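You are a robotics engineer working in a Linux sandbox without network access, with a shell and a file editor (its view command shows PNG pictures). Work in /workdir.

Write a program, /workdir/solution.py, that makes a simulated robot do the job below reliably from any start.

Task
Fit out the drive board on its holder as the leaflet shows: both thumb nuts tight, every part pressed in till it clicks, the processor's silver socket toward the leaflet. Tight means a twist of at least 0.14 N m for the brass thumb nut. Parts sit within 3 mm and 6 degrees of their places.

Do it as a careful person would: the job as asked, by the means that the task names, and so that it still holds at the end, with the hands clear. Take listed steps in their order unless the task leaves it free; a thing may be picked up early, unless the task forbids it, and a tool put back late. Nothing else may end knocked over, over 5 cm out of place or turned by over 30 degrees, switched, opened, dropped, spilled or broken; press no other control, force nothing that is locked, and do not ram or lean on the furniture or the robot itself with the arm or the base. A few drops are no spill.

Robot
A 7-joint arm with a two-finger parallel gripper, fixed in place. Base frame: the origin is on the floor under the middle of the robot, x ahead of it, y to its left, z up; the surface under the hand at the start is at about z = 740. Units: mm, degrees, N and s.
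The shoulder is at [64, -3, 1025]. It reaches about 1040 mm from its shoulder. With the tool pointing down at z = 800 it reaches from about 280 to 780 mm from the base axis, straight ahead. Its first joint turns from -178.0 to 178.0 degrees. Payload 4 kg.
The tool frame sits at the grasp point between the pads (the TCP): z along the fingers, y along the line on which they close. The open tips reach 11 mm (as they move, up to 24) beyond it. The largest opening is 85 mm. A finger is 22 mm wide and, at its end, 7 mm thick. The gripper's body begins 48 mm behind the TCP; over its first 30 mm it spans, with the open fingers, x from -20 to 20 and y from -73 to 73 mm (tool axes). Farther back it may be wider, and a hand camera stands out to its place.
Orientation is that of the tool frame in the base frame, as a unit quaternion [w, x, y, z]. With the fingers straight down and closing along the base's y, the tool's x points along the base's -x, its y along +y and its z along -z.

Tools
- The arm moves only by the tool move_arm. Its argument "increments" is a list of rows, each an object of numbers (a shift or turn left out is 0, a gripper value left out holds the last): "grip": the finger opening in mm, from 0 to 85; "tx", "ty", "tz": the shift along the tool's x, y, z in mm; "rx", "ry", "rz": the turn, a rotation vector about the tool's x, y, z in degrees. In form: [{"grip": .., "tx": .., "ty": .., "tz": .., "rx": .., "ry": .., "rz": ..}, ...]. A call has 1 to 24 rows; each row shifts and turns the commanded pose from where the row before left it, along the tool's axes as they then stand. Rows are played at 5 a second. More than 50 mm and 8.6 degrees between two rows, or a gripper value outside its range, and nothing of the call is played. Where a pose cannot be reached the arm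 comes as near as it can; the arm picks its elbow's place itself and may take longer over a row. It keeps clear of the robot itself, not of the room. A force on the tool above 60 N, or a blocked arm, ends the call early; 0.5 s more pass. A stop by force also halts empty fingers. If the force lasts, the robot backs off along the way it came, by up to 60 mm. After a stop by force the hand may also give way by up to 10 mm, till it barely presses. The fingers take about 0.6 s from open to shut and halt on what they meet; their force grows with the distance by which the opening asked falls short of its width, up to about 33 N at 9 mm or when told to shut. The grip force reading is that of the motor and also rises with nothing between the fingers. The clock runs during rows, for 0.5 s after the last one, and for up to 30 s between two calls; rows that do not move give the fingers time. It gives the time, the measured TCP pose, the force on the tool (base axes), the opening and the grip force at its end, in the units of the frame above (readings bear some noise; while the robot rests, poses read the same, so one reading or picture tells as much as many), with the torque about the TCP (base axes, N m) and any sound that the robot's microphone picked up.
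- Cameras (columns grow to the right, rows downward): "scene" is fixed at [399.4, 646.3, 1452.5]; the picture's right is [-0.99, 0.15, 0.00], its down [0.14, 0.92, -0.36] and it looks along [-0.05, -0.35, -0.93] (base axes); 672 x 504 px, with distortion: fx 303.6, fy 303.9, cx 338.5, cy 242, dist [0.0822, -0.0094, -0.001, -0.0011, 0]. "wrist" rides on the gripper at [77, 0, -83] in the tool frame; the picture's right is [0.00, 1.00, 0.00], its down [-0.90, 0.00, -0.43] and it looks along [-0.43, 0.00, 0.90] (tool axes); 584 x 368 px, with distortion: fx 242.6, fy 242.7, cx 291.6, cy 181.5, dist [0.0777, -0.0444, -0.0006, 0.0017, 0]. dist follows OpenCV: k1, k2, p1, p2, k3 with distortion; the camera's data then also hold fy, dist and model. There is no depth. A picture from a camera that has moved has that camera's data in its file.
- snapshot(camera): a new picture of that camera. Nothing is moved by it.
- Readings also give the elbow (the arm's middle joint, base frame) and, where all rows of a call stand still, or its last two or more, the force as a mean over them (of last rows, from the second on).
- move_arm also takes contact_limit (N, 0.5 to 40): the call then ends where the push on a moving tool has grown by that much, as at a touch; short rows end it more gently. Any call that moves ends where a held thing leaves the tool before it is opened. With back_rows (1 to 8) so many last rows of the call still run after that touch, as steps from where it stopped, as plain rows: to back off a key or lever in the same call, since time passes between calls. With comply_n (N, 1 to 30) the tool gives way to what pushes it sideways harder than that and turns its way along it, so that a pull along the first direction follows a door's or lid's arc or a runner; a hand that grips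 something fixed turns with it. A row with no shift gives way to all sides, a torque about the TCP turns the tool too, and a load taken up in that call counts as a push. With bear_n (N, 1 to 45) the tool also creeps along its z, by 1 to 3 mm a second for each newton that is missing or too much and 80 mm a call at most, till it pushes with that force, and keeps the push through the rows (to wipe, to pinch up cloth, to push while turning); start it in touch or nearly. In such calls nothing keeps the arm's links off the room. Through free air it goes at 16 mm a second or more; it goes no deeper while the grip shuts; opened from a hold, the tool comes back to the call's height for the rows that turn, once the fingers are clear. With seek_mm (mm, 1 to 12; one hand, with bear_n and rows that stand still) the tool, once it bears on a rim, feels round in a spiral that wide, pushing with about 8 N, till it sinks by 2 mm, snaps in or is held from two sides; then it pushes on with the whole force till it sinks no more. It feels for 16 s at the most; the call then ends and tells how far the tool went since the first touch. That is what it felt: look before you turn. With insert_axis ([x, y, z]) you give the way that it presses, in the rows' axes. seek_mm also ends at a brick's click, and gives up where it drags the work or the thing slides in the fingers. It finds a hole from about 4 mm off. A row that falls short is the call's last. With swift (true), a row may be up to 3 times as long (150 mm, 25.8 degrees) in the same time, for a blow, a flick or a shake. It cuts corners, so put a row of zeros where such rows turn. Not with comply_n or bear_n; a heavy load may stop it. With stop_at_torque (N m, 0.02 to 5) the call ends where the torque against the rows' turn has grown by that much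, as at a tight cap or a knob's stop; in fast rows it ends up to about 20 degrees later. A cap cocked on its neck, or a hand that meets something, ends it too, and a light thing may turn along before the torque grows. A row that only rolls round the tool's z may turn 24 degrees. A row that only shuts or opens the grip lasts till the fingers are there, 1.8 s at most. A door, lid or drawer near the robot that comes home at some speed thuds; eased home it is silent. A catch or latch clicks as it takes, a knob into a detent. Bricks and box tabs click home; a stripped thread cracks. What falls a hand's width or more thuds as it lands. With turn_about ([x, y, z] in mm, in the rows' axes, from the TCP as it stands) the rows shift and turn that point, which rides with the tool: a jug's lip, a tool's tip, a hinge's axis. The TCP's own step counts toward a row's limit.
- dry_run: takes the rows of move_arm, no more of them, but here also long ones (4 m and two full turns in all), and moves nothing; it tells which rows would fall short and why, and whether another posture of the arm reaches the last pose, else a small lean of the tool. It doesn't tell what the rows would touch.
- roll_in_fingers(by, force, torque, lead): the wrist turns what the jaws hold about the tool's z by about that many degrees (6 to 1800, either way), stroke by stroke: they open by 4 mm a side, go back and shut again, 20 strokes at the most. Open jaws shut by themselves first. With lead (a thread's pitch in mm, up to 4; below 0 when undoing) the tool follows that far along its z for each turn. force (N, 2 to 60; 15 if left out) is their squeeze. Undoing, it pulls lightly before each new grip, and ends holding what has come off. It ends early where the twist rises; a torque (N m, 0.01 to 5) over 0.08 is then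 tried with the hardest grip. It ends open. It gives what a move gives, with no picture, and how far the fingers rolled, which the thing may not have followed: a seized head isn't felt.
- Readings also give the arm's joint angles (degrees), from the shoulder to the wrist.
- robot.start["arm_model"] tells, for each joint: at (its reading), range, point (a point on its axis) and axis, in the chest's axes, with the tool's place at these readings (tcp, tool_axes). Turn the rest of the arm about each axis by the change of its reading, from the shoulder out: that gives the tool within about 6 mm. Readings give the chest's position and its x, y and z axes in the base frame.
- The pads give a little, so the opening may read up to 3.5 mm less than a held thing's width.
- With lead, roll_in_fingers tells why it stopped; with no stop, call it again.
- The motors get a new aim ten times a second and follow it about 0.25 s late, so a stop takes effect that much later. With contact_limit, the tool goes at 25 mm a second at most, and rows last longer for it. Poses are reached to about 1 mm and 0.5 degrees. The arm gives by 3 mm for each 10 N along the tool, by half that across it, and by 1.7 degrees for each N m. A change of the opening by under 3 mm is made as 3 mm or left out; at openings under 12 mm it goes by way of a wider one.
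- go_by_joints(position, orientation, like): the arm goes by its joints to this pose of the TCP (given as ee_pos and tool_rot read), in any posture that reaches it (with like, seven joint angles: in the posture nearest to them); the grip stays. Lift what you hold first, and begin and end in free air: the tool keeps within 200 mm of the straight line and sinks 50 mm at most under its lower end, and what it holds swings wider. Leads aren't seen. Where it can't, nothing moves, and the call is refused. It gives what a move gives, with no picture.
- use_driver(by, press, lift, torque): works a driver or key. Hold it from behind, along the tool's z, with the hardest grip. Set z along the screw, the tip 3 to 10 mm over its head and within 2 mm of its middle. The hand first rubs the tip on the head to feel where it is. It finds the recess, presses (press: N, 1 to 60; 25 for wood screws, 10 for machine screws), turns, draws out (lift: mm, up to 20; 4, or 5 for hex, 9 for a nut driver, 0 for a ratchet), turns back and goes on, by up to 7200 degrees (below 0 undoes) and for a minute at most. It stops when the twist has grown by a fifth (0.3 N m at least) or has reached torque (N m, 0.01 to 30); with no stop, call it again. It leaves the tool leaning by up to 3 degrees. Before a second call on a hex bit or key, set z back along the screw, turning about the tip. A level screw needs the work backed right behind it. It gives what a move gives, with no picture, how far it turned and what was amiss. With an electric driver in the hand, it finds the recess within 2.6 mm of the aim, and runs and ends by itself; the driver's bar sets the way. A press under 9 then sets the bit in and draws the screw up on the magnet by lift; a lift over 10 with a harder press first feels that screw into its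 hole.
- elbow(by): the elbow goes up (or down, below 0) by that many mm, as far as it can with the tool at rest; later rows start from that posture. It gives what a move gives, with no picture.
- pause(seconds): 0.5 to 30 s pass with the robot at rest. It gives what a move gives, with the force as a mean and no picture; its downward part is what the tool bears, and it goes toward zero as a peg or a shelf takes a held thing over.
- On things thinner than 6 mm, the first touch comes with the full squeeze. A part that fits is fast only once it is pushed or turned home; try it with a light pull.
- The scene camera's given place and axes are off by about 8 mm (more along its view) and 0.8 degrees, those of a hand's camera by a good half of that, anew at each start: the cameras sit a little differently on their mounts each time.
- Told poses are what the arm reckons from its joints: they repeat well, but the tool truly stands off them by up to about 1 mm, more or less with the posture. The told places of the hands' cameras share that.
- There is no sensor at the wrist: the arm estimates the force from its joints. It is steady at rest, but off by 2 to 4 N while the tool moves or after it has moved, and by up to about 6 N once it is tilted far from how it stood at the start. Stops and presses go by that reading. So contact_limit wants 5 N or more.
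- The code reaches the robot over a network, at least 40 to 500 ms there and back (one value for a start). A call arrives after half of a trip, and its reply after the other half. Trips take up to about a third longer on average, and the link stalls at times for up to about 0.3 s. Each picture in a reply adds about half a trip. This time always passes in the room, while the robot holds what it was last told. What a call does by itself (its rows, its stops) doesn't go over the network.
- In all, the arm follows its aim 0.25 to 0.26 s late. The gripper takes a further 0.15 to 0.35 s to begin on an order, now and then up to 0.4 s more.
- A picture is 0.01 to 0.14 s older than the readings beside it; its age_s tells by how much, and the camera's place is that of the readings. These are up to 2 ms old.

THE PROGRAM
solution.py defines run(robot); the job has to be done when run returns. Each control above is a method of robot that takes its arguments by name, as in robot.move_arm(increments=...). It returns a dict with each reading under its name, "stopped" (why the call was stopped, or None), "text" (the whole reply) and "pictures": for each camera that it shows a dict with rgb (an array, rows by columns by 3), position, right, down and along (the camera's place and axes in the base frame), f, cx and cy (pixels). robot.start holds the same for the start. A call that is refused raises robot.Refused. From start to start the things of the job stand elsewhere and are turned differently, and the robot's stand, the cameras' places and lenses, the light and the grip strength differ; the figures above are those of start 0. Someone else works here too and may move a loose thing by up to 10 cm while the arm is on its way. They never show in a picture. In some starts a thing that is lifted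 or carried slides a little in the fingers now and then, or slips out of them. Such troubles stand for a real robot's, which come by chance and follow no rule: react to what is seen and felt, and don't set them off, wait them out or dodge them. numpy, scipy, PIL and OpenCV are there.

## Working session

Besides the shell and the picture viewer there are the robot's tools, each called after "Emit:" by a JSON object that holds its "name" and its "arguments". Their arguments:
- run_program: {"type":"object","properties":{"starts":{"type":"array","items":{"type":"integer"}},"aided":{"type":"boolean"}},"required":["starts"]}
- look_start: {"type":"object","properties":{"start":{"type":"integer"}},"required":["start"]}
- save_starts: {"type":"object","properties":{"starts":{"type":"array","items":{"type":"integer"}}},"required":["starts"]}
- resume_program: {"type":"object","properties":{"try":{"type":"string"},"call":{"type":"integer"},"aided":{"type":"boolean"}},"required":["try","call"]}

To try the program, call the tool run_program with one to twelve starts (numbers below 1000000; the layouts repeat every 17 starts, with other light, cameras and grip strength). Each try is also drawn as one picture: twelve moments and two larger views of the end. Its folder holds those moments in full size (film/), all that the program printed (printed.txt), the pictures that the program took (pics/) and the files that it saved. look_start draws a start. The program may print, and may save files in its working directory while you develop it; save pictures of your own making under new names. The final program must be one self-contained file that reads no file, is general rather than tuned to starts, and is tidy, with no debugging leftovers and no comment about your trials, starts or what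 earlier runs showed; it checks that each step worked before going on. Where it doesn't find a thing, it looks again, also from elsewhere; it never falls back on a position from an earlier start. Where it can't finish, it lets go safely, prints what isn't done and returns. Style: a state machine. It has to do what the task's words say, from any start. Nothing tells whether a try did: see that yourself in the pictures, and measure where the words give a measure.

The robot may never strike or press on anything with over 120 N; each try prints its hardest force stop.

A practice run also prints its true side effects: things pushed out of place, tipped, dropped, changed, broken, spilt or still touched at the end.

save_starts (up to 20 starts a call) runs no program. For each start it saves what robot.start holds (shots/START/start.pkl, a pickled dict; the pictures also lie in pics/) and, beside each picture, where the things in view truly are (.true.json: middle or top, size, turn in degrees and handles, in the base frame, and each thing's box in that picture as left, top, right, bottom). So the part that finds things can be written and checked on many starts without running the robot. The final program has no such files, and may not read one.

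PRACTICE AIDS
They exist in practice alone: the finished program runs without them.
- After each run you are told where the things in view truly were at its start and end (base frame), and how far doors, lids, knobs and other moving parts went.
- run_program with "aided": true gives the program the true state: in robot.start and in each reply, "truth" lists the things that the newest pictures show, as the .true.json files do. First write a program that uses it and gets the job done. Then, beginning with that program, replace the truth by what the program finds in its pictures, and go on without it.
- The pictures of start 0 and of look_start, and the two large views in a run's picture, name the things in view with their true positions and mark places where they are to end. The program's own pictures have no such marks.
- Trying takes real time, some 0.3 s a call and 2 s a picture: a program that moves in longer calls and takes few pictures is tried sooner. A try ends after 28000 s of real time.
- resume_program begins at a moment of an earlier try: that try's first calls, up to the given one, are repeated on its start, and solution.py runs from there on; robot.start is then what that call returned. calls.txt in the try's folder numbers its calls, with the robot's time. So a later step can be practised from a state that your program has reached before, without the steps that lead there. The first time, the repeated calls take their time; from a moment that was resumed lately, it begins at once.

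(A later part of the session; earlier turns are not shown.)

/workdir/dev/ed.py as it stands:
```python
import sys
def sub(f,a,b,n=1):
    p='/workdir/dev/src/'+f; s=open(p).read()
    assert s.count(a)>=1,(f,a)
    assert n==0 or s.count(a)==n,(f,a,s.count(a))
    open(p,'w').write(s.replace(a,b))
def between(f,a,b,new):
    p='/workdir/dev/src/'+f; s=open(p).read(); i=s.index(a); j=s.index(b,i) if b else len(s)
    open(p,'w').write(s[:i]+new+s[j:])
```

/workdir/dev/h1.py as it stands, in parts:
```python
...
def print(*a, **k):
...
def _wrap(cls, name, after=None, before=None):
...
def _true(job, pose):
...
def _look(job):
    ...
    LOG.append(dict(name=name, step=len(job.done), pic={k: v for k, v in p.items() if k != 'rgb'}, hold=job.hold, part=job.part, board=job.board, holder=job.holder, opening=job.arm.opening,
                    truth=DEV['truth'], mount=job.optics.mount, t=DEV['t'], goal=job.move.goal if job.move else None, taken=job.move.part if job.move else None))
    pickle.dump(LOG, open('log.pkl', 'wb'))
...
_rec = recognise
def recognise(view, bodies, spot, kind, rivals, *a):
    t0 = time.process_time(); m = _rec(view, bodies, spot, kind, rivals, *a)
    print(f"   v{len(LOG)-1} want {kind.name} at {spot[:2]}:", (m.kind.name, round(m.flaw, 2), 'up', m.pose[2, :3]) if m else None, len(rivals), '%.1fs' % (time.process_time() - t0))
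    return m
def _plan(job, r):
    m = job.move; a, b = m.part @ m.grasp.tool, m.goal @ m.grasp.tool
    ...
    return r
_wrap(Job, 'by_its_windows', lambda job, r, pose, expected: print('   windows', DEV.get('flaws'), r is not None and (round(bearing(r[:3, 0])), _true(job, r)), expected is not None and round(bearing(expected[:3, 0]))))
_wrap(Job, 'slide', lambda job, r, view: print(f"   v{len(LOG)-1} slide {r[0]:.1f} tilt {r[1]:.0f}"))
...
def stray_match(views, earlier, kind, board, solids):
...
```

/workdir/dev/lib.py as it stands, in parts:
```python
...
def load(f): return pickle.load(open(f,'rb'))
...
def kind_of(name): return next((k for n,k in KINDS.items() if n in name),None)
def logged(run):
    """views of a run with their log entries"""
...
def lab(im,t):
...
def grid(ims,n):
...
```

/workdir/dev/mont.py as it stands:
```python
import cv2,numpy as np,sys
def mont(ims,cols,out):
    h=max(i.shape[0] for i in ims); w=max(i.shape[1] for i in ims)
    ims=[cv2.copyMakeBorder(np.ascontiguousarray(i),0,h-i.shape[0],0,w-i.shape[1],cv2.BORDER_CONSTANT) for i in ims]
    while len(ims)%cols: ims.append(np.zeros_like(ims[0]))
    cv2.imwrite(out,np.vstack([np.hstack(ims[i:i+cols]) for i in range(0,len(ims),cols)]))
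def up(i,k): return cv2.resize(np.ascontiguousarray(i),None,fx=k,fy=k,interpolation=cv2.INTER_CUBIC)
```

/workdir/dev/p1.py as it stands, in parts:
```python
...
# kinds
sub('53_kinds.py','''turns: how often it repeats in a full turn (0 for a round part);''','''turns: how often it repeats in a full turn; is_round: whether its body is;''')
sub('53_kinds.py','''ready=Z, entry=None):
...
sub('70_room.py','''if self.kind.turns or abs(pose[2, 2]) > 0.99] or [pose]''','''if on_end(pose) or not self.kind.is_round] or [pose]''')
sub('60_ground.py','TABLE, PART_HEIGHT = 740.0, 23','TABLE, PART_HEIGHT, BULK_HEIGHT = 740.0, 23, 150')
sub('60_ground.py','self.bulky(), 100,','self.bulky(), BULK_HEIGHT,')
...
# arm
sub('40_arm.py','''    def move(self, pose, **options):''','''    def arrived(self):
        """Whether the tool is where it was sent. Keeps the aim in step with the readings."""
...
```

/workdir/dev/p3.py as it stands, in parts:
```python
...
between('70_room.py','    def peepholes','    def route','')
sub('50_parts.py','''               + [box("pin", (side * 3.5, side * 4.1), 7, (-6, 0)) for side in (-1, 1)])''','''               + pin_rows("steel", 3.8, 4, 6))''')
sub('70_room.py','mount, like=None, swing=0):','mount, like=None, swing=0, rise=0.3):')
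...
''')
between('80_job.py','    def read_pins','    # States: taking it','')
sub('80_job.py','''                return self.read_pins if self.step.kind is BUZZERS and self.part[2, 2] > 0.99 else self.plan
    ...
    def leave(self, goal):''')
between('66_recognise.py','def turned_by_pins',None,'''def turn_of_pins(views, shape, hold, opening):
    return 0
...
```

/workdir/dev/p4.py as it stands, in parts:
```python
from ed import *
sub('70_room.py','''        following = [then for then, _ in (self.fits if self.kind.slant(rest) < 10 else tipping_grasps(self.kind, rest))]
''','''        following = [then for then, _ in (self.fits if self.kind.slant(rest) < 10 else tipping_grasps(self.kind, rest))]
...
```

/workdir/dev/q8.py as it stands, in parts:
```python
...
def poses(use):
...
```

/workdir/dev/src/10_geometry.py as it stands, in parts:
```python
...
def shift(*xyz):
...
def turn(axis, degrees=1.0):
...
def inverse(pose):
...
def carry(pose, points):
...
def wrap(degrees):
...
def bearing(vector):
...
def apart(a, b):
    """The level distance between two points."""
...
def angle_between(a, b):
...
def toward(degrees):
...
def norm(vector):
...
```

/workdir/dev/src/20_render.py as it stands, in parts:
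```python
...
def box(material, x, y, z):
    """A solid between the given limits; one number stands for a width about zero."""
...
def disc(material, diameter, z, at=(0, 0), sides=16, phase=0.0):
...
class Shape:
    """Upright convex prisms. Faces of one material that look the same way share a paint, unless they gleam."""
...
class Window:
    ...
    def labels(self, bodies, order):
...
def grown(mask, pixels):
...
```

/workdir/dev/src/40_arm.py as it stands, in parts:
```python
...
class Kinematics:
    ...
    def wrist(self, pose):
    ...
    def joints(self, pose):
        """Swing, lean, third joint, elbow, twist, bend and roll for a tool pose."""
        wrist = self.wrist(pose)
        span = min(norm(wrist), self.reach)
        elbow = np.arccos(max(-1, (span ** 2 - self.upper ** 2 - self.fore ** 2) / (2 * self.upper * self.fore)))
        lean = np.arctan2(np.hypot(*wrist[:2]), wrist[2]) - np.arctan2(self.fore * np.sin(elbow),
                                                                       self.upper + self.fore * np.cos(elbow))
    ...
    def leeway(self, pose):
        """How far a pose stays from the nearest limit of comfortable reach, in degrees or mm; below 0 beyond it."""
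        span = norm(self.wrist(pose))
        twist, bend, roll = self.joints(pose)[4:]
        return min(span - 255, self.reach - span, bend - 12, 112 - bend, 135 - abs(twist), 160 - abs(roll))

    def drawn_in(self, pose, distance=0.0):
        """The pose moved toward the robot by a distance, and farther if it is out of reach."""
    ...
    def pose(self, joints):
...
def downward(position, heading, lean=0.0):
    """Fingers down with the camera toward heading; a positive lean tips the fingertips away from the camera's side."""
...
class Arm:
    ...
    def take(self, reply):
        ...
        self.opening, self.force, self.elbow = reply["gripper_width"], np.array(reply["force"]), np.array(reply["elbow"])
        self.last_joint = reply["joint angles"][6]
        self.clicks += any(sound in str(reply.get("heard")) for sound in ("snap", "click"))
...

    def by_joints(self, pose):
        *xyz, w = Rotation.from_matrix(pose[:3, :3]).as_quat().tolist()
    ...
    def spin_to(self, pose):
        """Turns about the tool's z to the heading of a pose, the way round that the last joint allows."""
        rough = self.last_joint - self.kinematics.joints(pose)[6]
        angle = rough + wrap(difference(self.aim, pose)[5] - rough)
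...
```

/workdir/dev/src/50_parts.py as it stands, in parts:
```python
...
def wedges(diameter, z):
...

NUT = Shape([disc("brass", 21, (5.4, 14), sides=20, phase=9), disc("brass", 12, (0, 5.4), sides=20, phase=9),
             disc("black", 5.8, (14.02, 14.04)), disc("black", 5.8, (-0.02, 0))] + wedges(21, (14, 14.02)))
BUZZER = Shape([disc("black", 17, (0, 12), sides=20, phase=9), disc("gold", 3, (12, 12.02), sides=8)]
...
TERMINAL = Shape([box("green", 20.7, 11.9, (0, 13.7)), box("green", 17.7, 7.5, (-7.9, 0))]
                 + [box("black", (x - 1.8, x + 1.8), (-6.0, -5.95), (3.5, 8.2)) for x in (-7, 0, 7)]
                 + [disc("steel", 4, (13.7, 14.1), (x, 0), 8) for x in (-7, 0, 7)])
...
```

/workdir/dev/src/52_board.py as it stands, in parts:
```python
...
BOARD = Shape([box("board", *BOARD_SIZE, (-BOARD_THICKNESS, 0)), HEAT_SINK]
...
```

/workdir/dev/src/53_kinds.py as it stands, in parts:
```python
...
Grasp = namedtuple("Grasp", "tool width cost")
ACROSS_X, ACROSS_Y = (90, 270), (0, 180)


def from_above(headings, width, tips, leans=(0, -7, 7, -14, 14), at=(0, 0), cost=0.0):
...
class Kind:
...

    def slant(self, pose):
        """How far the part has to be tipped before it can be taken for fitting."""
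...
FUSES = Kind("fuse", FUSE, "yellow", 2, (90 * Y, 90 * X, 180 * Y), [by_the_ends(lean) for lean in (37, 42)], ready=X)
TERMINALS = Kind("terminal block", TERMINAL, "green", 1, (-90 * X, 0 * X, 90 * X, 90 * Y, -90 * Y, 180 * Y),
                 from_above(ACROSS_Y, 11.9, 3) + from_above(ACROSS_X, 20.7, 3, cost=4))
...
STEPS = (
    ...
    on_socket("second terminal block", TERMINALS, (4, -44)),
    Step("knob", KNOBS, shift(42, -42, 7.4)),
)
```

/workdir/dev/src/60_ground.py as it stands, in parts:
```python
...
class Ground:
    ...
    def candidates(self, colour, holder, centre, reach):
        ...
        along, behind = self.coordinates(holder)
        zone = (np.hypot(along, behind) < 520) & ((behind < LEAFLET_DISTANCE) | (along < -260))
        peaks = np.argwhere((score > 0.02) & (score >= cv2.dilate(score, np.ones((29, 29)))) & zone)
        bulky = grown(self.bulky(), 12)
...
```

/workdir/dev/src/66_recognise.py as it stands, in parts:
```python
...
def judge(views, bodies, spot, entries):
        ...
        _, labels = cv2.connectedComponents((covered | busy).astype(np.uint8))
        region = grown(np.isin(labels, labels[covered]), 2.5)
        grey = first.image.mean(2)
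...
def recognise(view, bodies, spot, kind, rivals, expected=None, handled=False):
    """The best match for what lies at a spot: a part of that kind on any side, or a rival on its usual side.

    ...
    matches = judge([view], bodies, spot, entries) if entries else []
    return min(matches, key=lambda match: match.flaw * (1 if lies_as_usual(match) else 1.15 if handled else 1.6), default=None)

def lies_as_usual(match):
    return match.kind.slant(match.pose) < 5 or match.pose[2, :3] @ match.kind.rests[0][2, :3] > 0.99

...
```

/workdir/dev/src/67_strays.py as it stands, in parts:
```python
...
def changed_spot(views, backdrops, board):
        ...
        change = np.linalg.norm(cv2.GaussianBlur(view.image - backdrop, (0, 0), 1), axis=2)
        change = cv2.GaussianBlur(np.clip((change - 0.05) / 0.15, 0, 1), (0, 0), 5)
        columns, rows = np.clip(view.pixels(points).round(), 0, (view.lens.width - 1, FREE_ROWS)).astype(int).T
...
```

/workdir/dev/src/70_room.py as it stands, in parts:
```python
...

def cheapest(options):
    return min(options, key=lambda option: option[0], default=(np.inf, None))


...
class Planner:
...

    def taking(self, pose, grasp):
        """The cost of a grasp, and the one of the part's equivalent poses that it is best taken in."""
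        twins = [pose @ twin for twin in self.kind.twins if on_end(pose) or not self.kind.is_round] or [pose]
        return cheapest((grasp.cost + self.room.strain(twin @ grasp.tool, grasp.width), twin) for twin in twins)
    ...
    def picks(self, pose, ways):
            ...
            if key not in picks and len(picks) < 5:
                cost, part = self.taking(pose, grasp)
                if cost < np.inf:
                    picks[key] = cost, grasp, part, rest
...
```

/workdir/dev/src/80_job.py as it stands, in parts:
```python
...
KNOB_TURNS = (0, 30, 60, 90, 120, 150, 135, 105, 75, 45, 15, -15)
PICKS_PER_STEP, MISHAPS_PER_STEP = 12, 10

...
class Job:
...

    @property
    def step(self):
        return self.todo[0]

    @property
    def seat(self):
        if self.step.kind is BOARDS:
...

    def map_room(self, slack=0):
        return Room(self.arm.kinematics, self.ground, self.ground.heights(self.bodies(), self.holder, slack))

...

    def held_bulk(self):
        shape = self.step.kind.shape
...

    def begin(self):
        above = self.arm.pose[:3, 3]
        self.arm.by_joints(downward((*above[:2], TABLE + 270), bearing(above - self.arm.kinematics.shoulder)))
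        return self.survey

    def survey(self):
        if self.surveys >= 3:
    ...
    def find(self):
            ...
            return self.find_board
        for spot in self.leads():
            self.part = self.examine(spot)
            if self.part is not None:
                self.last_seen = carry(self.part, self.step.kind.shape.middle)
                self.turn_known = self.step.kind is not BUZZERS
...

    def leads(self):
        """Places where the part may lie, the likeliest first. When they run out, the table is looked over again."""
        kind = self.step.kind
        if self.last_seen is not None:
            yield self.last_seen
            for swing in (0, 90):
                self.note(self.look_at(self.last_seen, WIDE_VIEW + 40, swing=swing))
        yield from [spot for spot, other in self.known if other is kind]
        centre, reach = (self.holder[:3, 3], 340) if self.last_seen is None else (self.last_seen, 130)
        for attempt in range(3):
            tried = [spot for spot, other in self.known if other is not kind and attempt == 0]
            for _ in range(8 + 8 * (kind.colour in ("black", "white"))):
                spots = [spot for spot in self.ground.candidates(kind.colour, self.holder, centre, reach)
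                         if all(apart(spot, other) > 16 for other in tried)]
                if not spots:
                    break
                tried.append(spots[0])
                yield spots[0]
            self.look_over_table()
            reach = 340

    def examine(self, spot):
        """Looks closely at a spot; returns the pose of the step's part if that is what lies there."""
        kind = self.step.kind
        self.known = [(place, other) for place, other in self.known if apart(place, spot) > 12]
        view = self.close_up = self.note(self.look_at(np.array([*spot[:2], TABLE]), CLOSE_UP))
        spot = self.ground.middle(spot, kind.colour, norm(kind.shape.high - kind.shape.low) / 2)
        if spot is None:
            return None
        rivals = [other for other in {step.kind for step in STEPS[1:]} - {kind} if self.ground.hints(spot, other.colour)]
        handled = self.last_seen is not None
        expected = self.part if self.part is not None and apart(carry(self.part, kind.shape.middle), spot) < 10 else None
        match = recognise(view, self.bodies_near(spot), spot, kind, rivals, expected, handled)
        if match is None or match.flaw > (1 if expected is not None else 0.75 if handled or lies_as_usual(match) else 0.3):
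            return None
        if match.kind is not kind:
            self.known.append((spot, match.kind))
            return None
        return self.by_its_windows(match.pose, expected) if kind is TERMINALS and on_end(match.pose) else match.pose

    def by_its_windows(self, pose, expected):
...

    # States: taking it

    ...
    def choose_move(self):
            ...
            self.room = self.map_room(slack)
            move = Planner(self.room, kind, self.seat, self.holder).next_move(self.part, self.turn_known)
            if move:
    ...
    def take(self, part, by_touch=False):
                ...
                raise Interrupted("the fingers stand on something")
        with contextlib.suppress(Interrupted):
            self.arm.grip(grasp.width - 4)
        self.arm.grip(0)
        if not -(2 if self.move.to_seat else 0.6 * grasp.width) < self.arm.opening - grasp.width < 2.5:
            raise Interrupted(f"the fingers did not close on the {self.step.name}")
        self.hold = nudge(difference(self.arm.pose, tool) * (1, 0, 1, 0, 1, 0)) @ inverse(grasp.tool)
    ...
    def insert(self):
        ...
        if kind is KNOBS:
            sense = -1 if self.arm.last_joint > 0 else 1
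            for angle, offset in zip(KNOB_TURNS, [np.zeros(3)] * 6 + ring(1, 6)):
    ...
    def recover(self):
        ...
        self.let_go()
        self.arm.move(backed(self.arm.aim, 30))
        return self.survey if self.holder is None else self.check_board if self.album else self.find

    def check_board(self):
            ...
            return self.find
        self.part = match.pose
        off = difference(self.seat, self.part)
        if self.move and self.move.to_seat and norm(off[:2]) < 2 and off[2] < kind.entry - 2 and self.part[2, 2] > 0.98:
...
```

```bash
cd /workdir/dev; cat > e1.py <<'E'
from ed import *
sub('66_recognise.py', "region = grown(np.isin(labels, labels[covered]), 2.5)", "region = grown(np.isin(labels, labels[covered]), 2.5) & grown(covered, REACH)")
E
python3 e1.py; cat > t2.py <<'E'
from lib import *
import lib
ALL={s.kind.name:s.kind for s in STEPS}
R=load('rec2.pkl'); cur=None
kit=lambda n: kind_of(n) is not None and 'camera' not in n and 'button' not in n
R=[r for r in R if (r['true'] and (r['flaw']>0.4 or r['loc'][1]>0.02 or r['i']%4==0)) or (not r['true'] and not kit(r['name']))]
for r in R:
    if cur!=r['run']: L,V=logged(r['run']); cur=r['run']
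    v=V[r['i']]; e=v.e; kind=ALL[r['want']]; spot=r['spot']
    bodies=[(s,p) for s,p in ((HOLDER,e['holder']),(BOARD,e['board'])) if p is not None and apart(p[:3,3],spot)<190]
    r['new']=[]; r['same']=[]
    for k in (5,7,10):
        lib.REACH=k
        M=judge([v],bodies,spot,[(kind,p) for p in r['poses']])
        m=min(M,key=lambda m:m.flaw*(1 if lies_as_usual(m) else 1.15)); r['new'].append(round(m.flaw,2)); r['same'].append(int(np.allclose(m.pose,r['pose'])))
f=lambda r:'%s %.2f %s %s %s v%d'%(r['want'],r['flaw'],np.array(r['new']),r['name'],r['run'],r['i'])
for r in sorted([r for r in R if not r['true']],key=lambda r:r['new'][1])[:8]: print(f(r))
print()
for r in sorted([r for r in R if r['true']],key=lambda r:-r['new'][1])[:6]: print(f(r))
print([f(r) for r in R if r['true'] and r['flaw']>0.75]); print([f(r) for r in R if r['true'] and not all(r['same'])])
E
python3 t2.py
```

```text
white driver 1.67 [0.72 0.78 0.85] - 039_start64 v82
buzzer 1.82 [0.63 0.85 1.25] servo controller 037_start7 v92
white driver 1.46 [0.8  0.87 0.96] - 039_start64 v84
white driver 1.67 [0.88 0.97 1.07] - 039_start64 v88
white driver 0.98 [0.98 0.98 0.98] white camera 039_start64 v78
buzzer 1.80 [0.8  0.98 1.29] - 042_start54 v121
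white driver 1.69 [0.93 1.   1.07] - 037_start2 v84
buzzer 1.79 [0.9  1.02 1.15] - 037_start7 v95

buzzer 1.69 [0.66 0.73 0.87] round buzzer 037_start7 v89
white driver 0.69 [0.69 0.69 0.69] white motor driver 039_start56 v67
processor 0.65 [0.65 0.65 0.65] blue processor module 039_start52 v37
white driver 0.64 [0.64 0.64 0.64] white motor driver 037_start2 v75
processor 0.64 [0.64 0.64 0.64] blue processor module 039_start59 v45
white driver 0.60 [0.6 0.6 0.6] white motor driver 037_start2 v72
['buzzer 1.69 [0.66 0.73 0.87] round buzzer 037_start7 v89', 'buzzer 0.98 [0.07 0.08 0.14] round buzzer 042_start54 v91']
['buzzer 0.98 [0.07 0.08 0.14] round buzzer 042_start54 v91']
```

```bash
cd /workdir/dev; cat > e1.py <<'E'
from ed import *
sub('66_recognise.py', "grown(covered, REACH)", "grown(covered, 10)")
E
python3 e1.py; cat > t2.py <<'E'
from lib import *
import lib
R=[r for r in load('rec2.pkl') if r['true'] and r['want']=='thumb nut']
S=[(r['run'],r['i'],r['spot'],'up') for r in sorted(R,key=lambda r:-r['flaw'])[:10]]+[('045_start58',i,np.array([479.3,240.7,740]),'down') for i in (37,38,41,42,45)]
def wed(d,z,n=10):
    return wedges(d,z)
base=[disc("brass", 21, (5.4, 14), sides=20, phase=9), disc("black", 5.8, (14.02, 14.04))]+wedges(21,(14,14.02))
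shapes={'old':NUT,
 'cone':Shape(base+[disc("brass", 12, (0.02, 5.38), sides=20, phase=9),disc("black", 5.8, (-0.02, 0))]+wedges(21,(5.38,5.4))),
 'both':Shape(base+[disc("brass", 12, (0.02, 5.38), sides=20, phase=9),disc("black", 5.8, (-0.02, 0))]+wedges(21,(5.38,5.4))+wedges(12,(0,0.02)))}
for run,i,spot,w in S:
    L,V=logged(run); v=V[i]; o=[]
    for n,sh in shapes.items():
        k=Kind('n',sh,'brass',24,(0*Y,180*Y),[],is_round=True); t0=time.time()
        E=likely_poses(v,[],k,spot,k.rests,1); M=judge([v],[],spot,E)
        o.append('%s %.2f/%.2f %.1fs'%(n,*[m.flaw for m in sorted(M,key=lambda m:-m.pose[2,2])],time.time()-t0))
    print(w,run,i,o)
E
python3 t2.py
```

```text
up 042_start56 25 ['old 0.40/0.73 0.1s', 'cone 0.40/0.48 0.2s', 'both 0.40/0.36 0.2s']
up 039_start56 25 ['old 0.38/0.66 0.1s', 'cone 0.38/0.43 0.1s', 'both 0.38/0.32 0.2s']
up 039_start61 25 ['old 0.37/0.63 0.1s', 'cone 0.37/0.41 0.1s', 'both 0.37/0.32 0.2s']
up 039_start57 43 ['old 0.30/0.74 0.1s', 'cone 0.30/0.41 0.1s', 'both 0.31/0.40 0.2s']
up 039_start56 29 ['old 0.30/0.62 0.1s', 'cone 0.30/0.36 0.1s', 'both 0.30/0.25 0.2s']
up 039_start55 32 ['old 0.28/0.76 0.1s', 'cone 0.28/0.38 0.2s', 'both 0.28/0.25 0.2s']
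up 037_start2 30 ['old 0.19/0.61 0.1s', 'cone 0.19/0.28 0.2s', 'both 0.19/0.20 0.3s']
up 039_start51 33 ['old 0.16/0.38 0.1s', 'cone 0.16/0.18 0.2s', 'both 0.16/0.13 0.2s']
up 039_start59 41 ['old 0.16/0.25 0.1s', 'cone 0.16/0.16 0.1s', 'both 0.16/0.14 0.2s']
up 039_start57 35 ['old 0.25/0.31 0.1s', 'cone 0.25/0.30 0.2s', 'both 0.25/0.30 0.2s']
down 045_start58 37 ['old 0.43/0.46 0.1s', 'cone 0.43/0.35 0.2s', 'both 0.43/0.20 0.2s']
down 045_start58 38 ['old 0.31/0.29 0.1s', 'cone 0.31/0.23 0.1s', 'both 0.30/0.17 0.2s']
down 045_start58 41 ['old 0.51/0.55 0.1s', 'cone 0.51/0.41 0.2s', 'both 0.51/0.22 0.2s']
down 045_start58 42 ['old 0.29/0.28 0.1s', 'cone 0.29/0.24 0.1s', 'both 0.29/0.18 0.2s']
down 045_start58 45 ['old 0.46/0.49 0.1s', 'cone 0.46/0.36 0.2s', 'both 0.46/0.21 0.2s']
```

```bash
cd /workdir/dev; cat > t1.py <<'E'
from lib import *
ims=[]; S=[]
for d in sorted(glob.glob('/workdir/runs/042_*')):
    L,V=logged(d[14:])
    for i,e in enumerate(L):
        if e['name']=='by_its_windows':
            v=V[i]; t=min([t for t in e['truth'] if 'terminal' in t['name']],key=lambda t:t['tilt'])
            r=30;u=v.pixels(np.array(t['centre'])).round().astype(int); im=cv2.copyMakeBorder(v.p['rgb'][:,:,::-1],r,r,r,r,0)[u[1]:u[1]+2*r,u[0]:u[0]+2*r]
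            ims.append(lab(cv2.resize(im,None,fx=4,fy=4,interpolation=cv2.INTER_CUBIC),f"{d[-2:]} v{i} {round(wrap(t['yaw']-bearing(v.hand[:3,0])))}"))
cv2.imwrite('/tmp/a.png',grid(ims,7))
E
python3 t1.py
```

```text
(no output)
```

View /tmp/a.png

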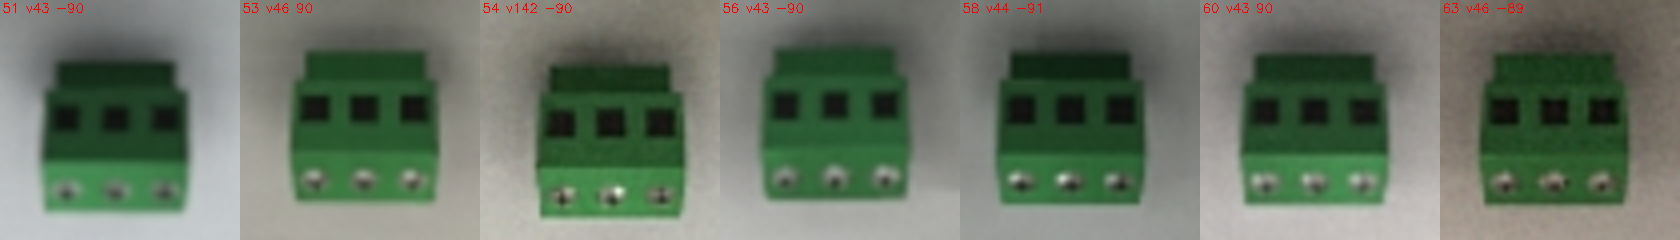

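```bash
cd /workdir/dev; cat > e1.py <<'E'
from ed import *
J='80_job.py'
sub('50_parts.py', '''disc("brass", 12, (0, 5.4), sides=20, phase=9),
             disc("black", 5.8, (14.02, 14.04)), disc("black", 5.8, (-0.02, 0))] + wedges(21, (14, 14.02)))''',
'''disc("brass", 12, (0, 5.38), sides=20, phase=9),
             disc("black", 5.8, (14.02, 14.04)), disc("black", 5.8, (-0.02, 0))] + wedges(21, (14, 14.02)) + wedges(21, (5.38, 5.4)))''')
sub('50_parts.py', '''[box("black", (x - 1.8, x + 1.8), (-6.0, -5.95), (3.5, 8.2)) for x in (-7, 0, 7)]''',
 '''[box("black", (x - 1.8, x + 1.8), (side * 6.0, side * 5.95), (3.5, 8.2)) for x in (-7, 0, 7) for side in (-1, 1)]''')
sub('53_kinds.py', '''"green", 1, (-90 * X, 0 * X, 90 * X, 90 * Y, -90 * Y, 180 * Y),''', '''"green", 2, (-90 * X, 0 * X, 90 * Y, 180 * Y),''')
# arm
sub('40_arm.py', '''        span = norm(self.wrist(pose))
        twist, bend, roll = self.joints(pose)[4:]
        return min(span - 255, self.reach - span, bend - 12, 112 - bend, 135 - abs(twist), 160 - abs(roll))''',
'''        wrist = self.wrist(pose)
        swing, _, _, _, twist, bend, roll = self.joints(pose)
        return min(norm(wrist) - 255, self.reach - norm(wrist), norm(wrist[:2]) - 150, 120 - abs(swing),
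                   bend - 12, 112 - bend, 135 - abs(twist), 160 - abs(roll))''')
sub('40_arm.py', '''self.last_joint = reply["joint angles"][6]''', '''self.joints = np.array(reply["joint angles"])''')
sub('40_arm.py', '''rough = self.last_joint - ''', '''rough = self.joints[6] - ''')
sub('40_arm.py', '''    def by_joints(self''', '''    @property
    def contorted(self):
        """Whether the arm has got into another posture than the one that is planned with."""
        return np.abs(self.joints - self.kinematics.joints(self.pose))[:4].max() > 45

    def by_joints(self''')
sub(J, 'self.arm.last_joint > 0', 'self.arm.joints[6] > 0')
between(J, '    def begin', '    def survey', '''    def begin(self):
        self.take_posture()
        return self.survey

''')
sub(J, '''    def held_bulk''', '''    def take_posture(self):
        """Goes by the joints to the usual posture, high over the table."""
        outward = np.clip(bearing(self.arm.pose[:3, 3] - self.arm.kinematics.shoulder), -20, 60)
        self.arm.by_joints(downward((*(self.arm.kinematics.shoulder + 430 * toward(outward))[:2], TABLE + 270), outward))

    def held_bulk''')
sub(J, '''        self.arm.move(backed(self.arm.aim, 30))
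''', '''        with contextlib.suppress(Interrupted):
            self.arm.move(self.arm.kinematics.drawn_in(backed(self.arm.aim, 30)))
        if self.arm.contorted:
            self.take_posture()
''')
sub('60_ground.py', '''zone = (np.hypot(along, behind) < 520) & ((behind < LEAFLET_DISTANCE) | (along < -260))''',
 '''zone = (np.hypot(along, behind) < 520) & ((behind < LEAFLET_DISTANCE) | (along < -260))
        zone &= np.hypot(*self.coordinates(np.eye(4))) > 280''')
# board planning
sub(J, '''    def map_room(self, slack=0):
        return Room(self.arm.kinematics, self.ground, self.ground.heights(self.bodies(), self.holder, slack))''',
'''    def map_room(self, slack=0, without=None):
        bodies = [(shape, pose) for shape, pose in self.bodies() if shape is not without]
        return Room(self.arm.kinematics, self.ground, self.ground.heights(bodies, self.holder, slack))''')
sub(J, '''            move = Planner(self.room, kind, self.seat, self.holder).next_move(self.part, self.turn_known)''',
'''            move = Planner(self.map_room(slack, kind.shape), kind, self.seat, self.holder).next_move(self.part, self.turn_known)''')
sub(J, '''if shape is not without]''', '''if shape is not BOARD or with_board]''')
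sub(J, '''slack=0, without=None''', '''slack=0, with_board=True''')
sub(J, '''            move = Planner(self.map_room(slack, kind.shape), kind, self.seat, self.holder).next_move(self.part, self.turn_known)''',
'''            room = self.map_room(slack, with_board=False) if kind is BOARDS else self.room
            move = Planner(room, kind, self.seat, self.holder).next_move(self.part, self.turn_known)''')
# planner: a round part on end may be taken at any turn
sub('70_room.py', '''    def taking(self, pose, grasp):
        """The cost of a grasp, and the one of the part's equivalent poses that it is best taken in."""
        twins = [pose @ twin for twin in self.kind.twins if on_end(pose) or not self.kind.is_round] or [pose]''',
'''    def taking(self, pose, grasp, any_turn=False):
        """The cost of a grasp, and the one of the part's equivalent poses that it is best taken in."""
        turns = SPINS if any_turn else self.kind.twins
        twins = [pose @ twin for twin in turns if on_end(pose) or not self.kind.is_round] or [pose]''')
sub('70_room.py', "cost, part = self.taking(pose, grasp)\n", "cost, part = self.taking(pose, grasp, self.kind.is_round)\n")
sub('70_room.py', '''

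def cheapest''', '''SPINS = [turn(Z, angle) for angle in range(0, 360, 15)]


def cheapest''')
# recognition
sub('66_recognise.py', '''"""The best match for what lies at a spot: a part''', '''"""Matches for what lies at a spot, the best first: a part''')
sub('66_recognise.py', '''return min(matches, key=lambda match: match.flaw * (1 if lies_as_usual(match) else 1.15 if handled else 1.6), default=None)''',
 '''return sorted(matches, key=lambda match: match.flaw * (1 if lies_as_usual(match) else 1.15 if handled else 1.6))''')
sub(J, '''        for spot in self.leads():
            self.part = self.examine(spot)
            if self.part is not None:
''', '''        for spot, limit in self.leads():
            pose = self.examine(spot, limit)
            if pose is not None:
                self.part = pose
''')
between(J, '    def leads', '    # States: taking', '''    def leads(self):
        """Places where the part may lie, the likeliest first, each with the flaw that a match there may have.

        When they run out, the table is looked over again."""
        kind = self.step.kind
        if self.last_seen is not None:
            yield self.last_seen, FLAW_LIMITS[0]
            for swing in (0, 90):
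                self.note(self.look_at(self.last_seen, WIDE_VIEW + 40, swing=swing))
        yield from [(spot, FLAW_LIMITS[0]) for spot, other in self.known if other is kind]
        centre, reach = (self.holder[:3, 3], 340) if self.last_seen is None else (self.last_seen, 130)
        for attempt, limit in enumerate(FLAW_LIMITS):
            if attempt > 0:
                self.look_over_table()
                reach = 340
            tried = [spot for spot, other in self.known if other is not kind and attempt == 0]
            for _ in range(8 + 8 * (kind.colour in ("black", "white"))):
                spots = [spot for spot in self.ground.candidates(kind.colour, self.holder, centre, reach)
                         if all(apart(spot, other) > 16 for other in tried)]
                if not spots:
                    break
                tried.append(spots[0])
                yield spots[0], limit

    def examine(self, spot, limit):
        """Looks closely at a spot; returns the pose of the step's part if that is what lies there."""
        kind = self.step.kind
        self.known = [(place, other) for place, other in self.known if apart(place, spot) > 12]
        view = self.close_up = self.note(self.look_at(np.array([*spot[:2], TABLE]), CLOSE_UP))
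        spot = self.ground.middle(spot, kind.colour, norm(kind.shape.high - kind.shape.low) / 2)
        if spot is None:
            return None
        rivals = [other for other in RIVALS if other is not kind and self.ground.hints(spot, other.colour)]
        handled = self.last_seen is not None
        expected = self.part if self.part is not None and apart(carry(self.part, kind.shape.middle), spot) < 10 else None
        matches = recognise(view, self.bodies_near(spot), spot, kind, rivals, expected, handled)
        if not matches:
            return None
        best = matches[0]
        if best.flaw > (1 if expected is not None else limit if handled or lies_as_usual(best) else limit - 0.45):
            return None
        if best.kind is not kind:
            self.known.append((spot, best.kind))
            return None
        if best.pose[2, :3] @ (kind.rests[0] if expected is None else expected)[2, :3] > 0.95 and (expected is not None or not handled):
            return best.pose
        return self.second_look(spot, [match.pose for match in matches if match.kind is kind][:5]) or best.pose

    def second_look(self, spot, poses):
        """Decides between the likeliest poses of a part that has tumbled, by a slanting look at it."""
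        kind, bodies = self.step.kind, self.bodies_near(spot)
        slanting = [downward(spot + 90 * Z, heading, 35) for heading in range(0, 360, 30)]
        slanting = max(slanting, key=lambda pose: self.room.kinematics.leeway(pose) + 100 * self.room.clears(pose, 30))
        views = [self.look_at(spot, CLOSE_UP, like=slanting), self.close_up]
        matches = judge(views, bodies, spot, [(kind, polish(views, bodies, kind, pose)) for pose in poses])
        return matches[0].pose if matches else poses[0]

''')
sub(J, "][:5]) or best.pose", "][:5])")
sub(J, '''        if best.pose[2, :3] @ (kind.rests[0] if expected is None else expected)[2, :3] > 0.95 and (expected is not None or not handled):
''', '''        if kind.same_side(best.pose, expected) if expected is not None else lies_as_usual(best) and not handled:
''')
sub('53_kinds.py', '''    def slant(self''', '''    def same_side(self, pose, other):
        """Whether the part lies on the same side in both poses."""
        return any((pose @ twin)[2, :3] @ other[2, :3] > 0.95 for twin in (SPINS if self.is_round else self.twins))

    def slant(self''')
sub('70_room.py', 'SPINS = [turn(Z, angle) for angle in range(0, 360, 15)]\n', '')
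sub('53_kinds.py', 'ACROSS_X, ACROSS_Y = (90, 270), (0, 180)\n', 'ACROSS_X, ACROSS_Y = (90, 270), (0, 180)\nSPINS = [turn(Z, angle) for angle in range(0, 360, 15)]\n')
sub('53_kinds.py', '''    Step("knob", KNOBS, shift(42, -42, 7.4)),
)
''', '''    Step("knob", KNOBS, shift(42, -42, 7.4)),
)
RIVALS = list(dict.fromkeys(step.kind for step in STEPS[1:]))
''')
sub('66_recognise.py', "match.pose[2, :3] @ match.kind.rests[0][2, :3] > 0.99", "match.kind.same_side(match.pose, match.kind.rests[0])")
sub(J, "PICKS_PER_STEP, MISHAPS", "# How ill a match may fit, in the first, second and last round of a search.\nFLAW_LIMITS = (0.75, 0.8, 0.9)\nPICKS_PER_STEP, MISHAPS")
# strays
sub('67_strays.py', "cv2.GaussianBlur(np.clip((change - 0.05) / 0.15, 0, 1), (0, 0), 5)", "cv2.GaussianBlur(np.clip((change - 0.05) / 0.15, 0, 1) * view.busy, (0, 0), 5)")
sub(J, '''        self.part = match.pose
        off = ''', '''        self.part, self.last_seen = match.pose, carry(match.pose, kind.shape.middle)
        if (abs(carry(inverse(self.holder), self.last_seen)[:2]) > HOLDER_SIZE / 2 + 12).any():
            self.part = None
            return self.find
        off = ''')
s=open('h1.py').read()
s=s.replace("m = _rec(view, bodies, spot, kind, rivals, *a)","M = _rec(view, bodies, spot, kind, rivals, *a); m = M[0] if M else None").replace("""(time.process_time() - t0))
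    return m
def _plan""","""(time.process_time() - t0))
    return M
def _plan""")
i=s.index("_wrap(Job, 'by_its_windows'"); j=s.index("\n",i)
s=s[:i]+"_wrap(Job, 'second_look', lambda job, r, spot, poses: print('   second', DEV.get('flaws'), r[2, :3], _true(job, r)))"+s[j:]
s=s.replace("else None, len(rivals), '%.1fs' % (time.process_time() - t0))","else None)")
open('h1.py','w').write(s)
E
python3 e1.py; sed -n '/^Move = /,/^def cheapest/p' src/70_room.py; cat > t4.py <<'E'
from lib import *
ALL=list(STEPS)
def samples(pattern):
    for d in sorted(glob.glob('/workdir/runs/'+pattern)):
        L,V=logged(d[14:]); album=None; i=0; seen=set()
        while i<len(L):
            if L[i]['name'] in('look_over_board','<listcomp>'): album=i; i+=3; continue
            if L[i]['name']=='check_board':
                yield d[14:],L,V,album,i; i+=3; continue
            i+=1
def truth_of(L,i,kind):
    key={'thumb nut':'nut','fuse':'yellow fuse','red driver':'red motor','purple driver':'purple motor','white driver':'white motor','terminal block':'terminal','relay':'orange relay'}.get(kind.name,kind.name)
    return [t for k in range(3) for t in L[i+k]['truth'] if key in t['name']]
if __name__=='__main__':
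  for run,L,V,a,i in samples('045_start51'):
    step=[STEPS[k] for k in (0,1,8,7)][L[i]['step']]; B=L[i]['board']
    m=stray_match([V[i+k] for k in range(3)],[V[a+k] for k in range(3)],step.kind,B,BOARD.solids)
    c=m and carry(m.pose,step.kind.shape.middle)
    print(run,i,step.name,m and (round(m.flaw,2),min((c-t['centre'] for t in truth_of(L,i,step.kind)),key=norm),round(angle_between(m.pose[:3,2],Z))))
E
python3 t4.py
```

```text
Move = namedtuple("Move", "cost grasp part goal to_seat")


def cheapest(options):
045_start51 37 first thumb nut (0.29, array([ 0.73,  0.8 , -0.78]), 8)
045_start51 53 relay (0.43, array([0.02, 2.26, 0.63]), 95)
045_start51 75 buzzer (0.49, array([-0.3 ,  1.08, -0.71]), 179)
045_start51 78 buzzer (0.54, array([-0.17,  1.2 , -0.44]), 180)
045_start51 81 buzzer (0.53, array([-0.07,  1.2 , -0.55]), 179)
```

```bash
cd /workdir/dev; ls; wc -l src/*.py; cat build.sh
```

```text
a.png
b.png
boardposes.pkl
build.sh
cal0.pkl
cal_0.pkl
cal_1.pkl
cal_10.pkl
cal_11.pkl
cal_12.pkl
cal_13.pkl
cal_14.pkl
cal_15.pkl
cal_16.pkl
cal_2.pkl
cal_3.pkl
cal_4.pkl
cal_5.pkl
cal_6.pkl
cal_7.pkl
cal_8.pkl
cal_9.pkl
crops.py
e1.py
e2.py
e3.py
ed.py
explib.py
fl.py
g1.py
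geo.py
h1.py
lg.sh
lg2.sh
lib.py
m0.png
m1.png
m2.png
mk_rec.log
mk_rec.py
mont.py
o1.txt
o2.txt
o_buz.py
o_drop.py
o_exp.py
o_fastnut.py
o_goon.py
o_knob.py
o_nonuts.py
o_pick.py
o_short.py
o_x.py
p1.py
p2.py
p3.py
p4.py
pins.pkl
q1.py
q10.py
q11.py
q2.py
q3.py
q4.py
q5.py
q6.py
q7.py
q8.pkl
q8.py
q9.py
r0.pkl
r1.pkl
r9.pkl
rec.pkl
rec2.pkl
solution_039.py
src
src_old
src_old2
src_old3
src_old4
src_old5
st.py
sum3.py
t1.py
t10.py
t11.py
t2.py
t20.py
t21.py
t22.py
t23.py
t3.py
t4.py
t5.py
t6.py
t7.py
t8.py
t9.py
targets.pkl
v1.py
v10.py
v2.py
v3.py
v4.py
v5.py
v6.py
v7.py
v8.py
v9.py
w1.py
w2.py
w3.py
w4.py
w5.py
w6.py
x0.py
x1.py
x2.py
x3.py
x4.py
x5.py
y1.py
y2.py
y3.py
   100 src/10_geometry.py
   163 src/20_render.py
   186 src/30_fit.py
   210 src/40_arm.py
    41 src/50_parts.py
    44 src/52_board.py
    93 src/53_kinds.py
    76 src/55_view.py
   160 src/60_ground.py
   124 src/65_locate.py
   138 src/66_recognise.py
    67 src/67_strays.py
   251 src/70_room.py
   587 src/80_job.py
  2240 total
#!/bin/bash
cd /workdir/dev; cat src/*.py "$@" > ../solution.py; python3 -m py_compile ../solution.py
```

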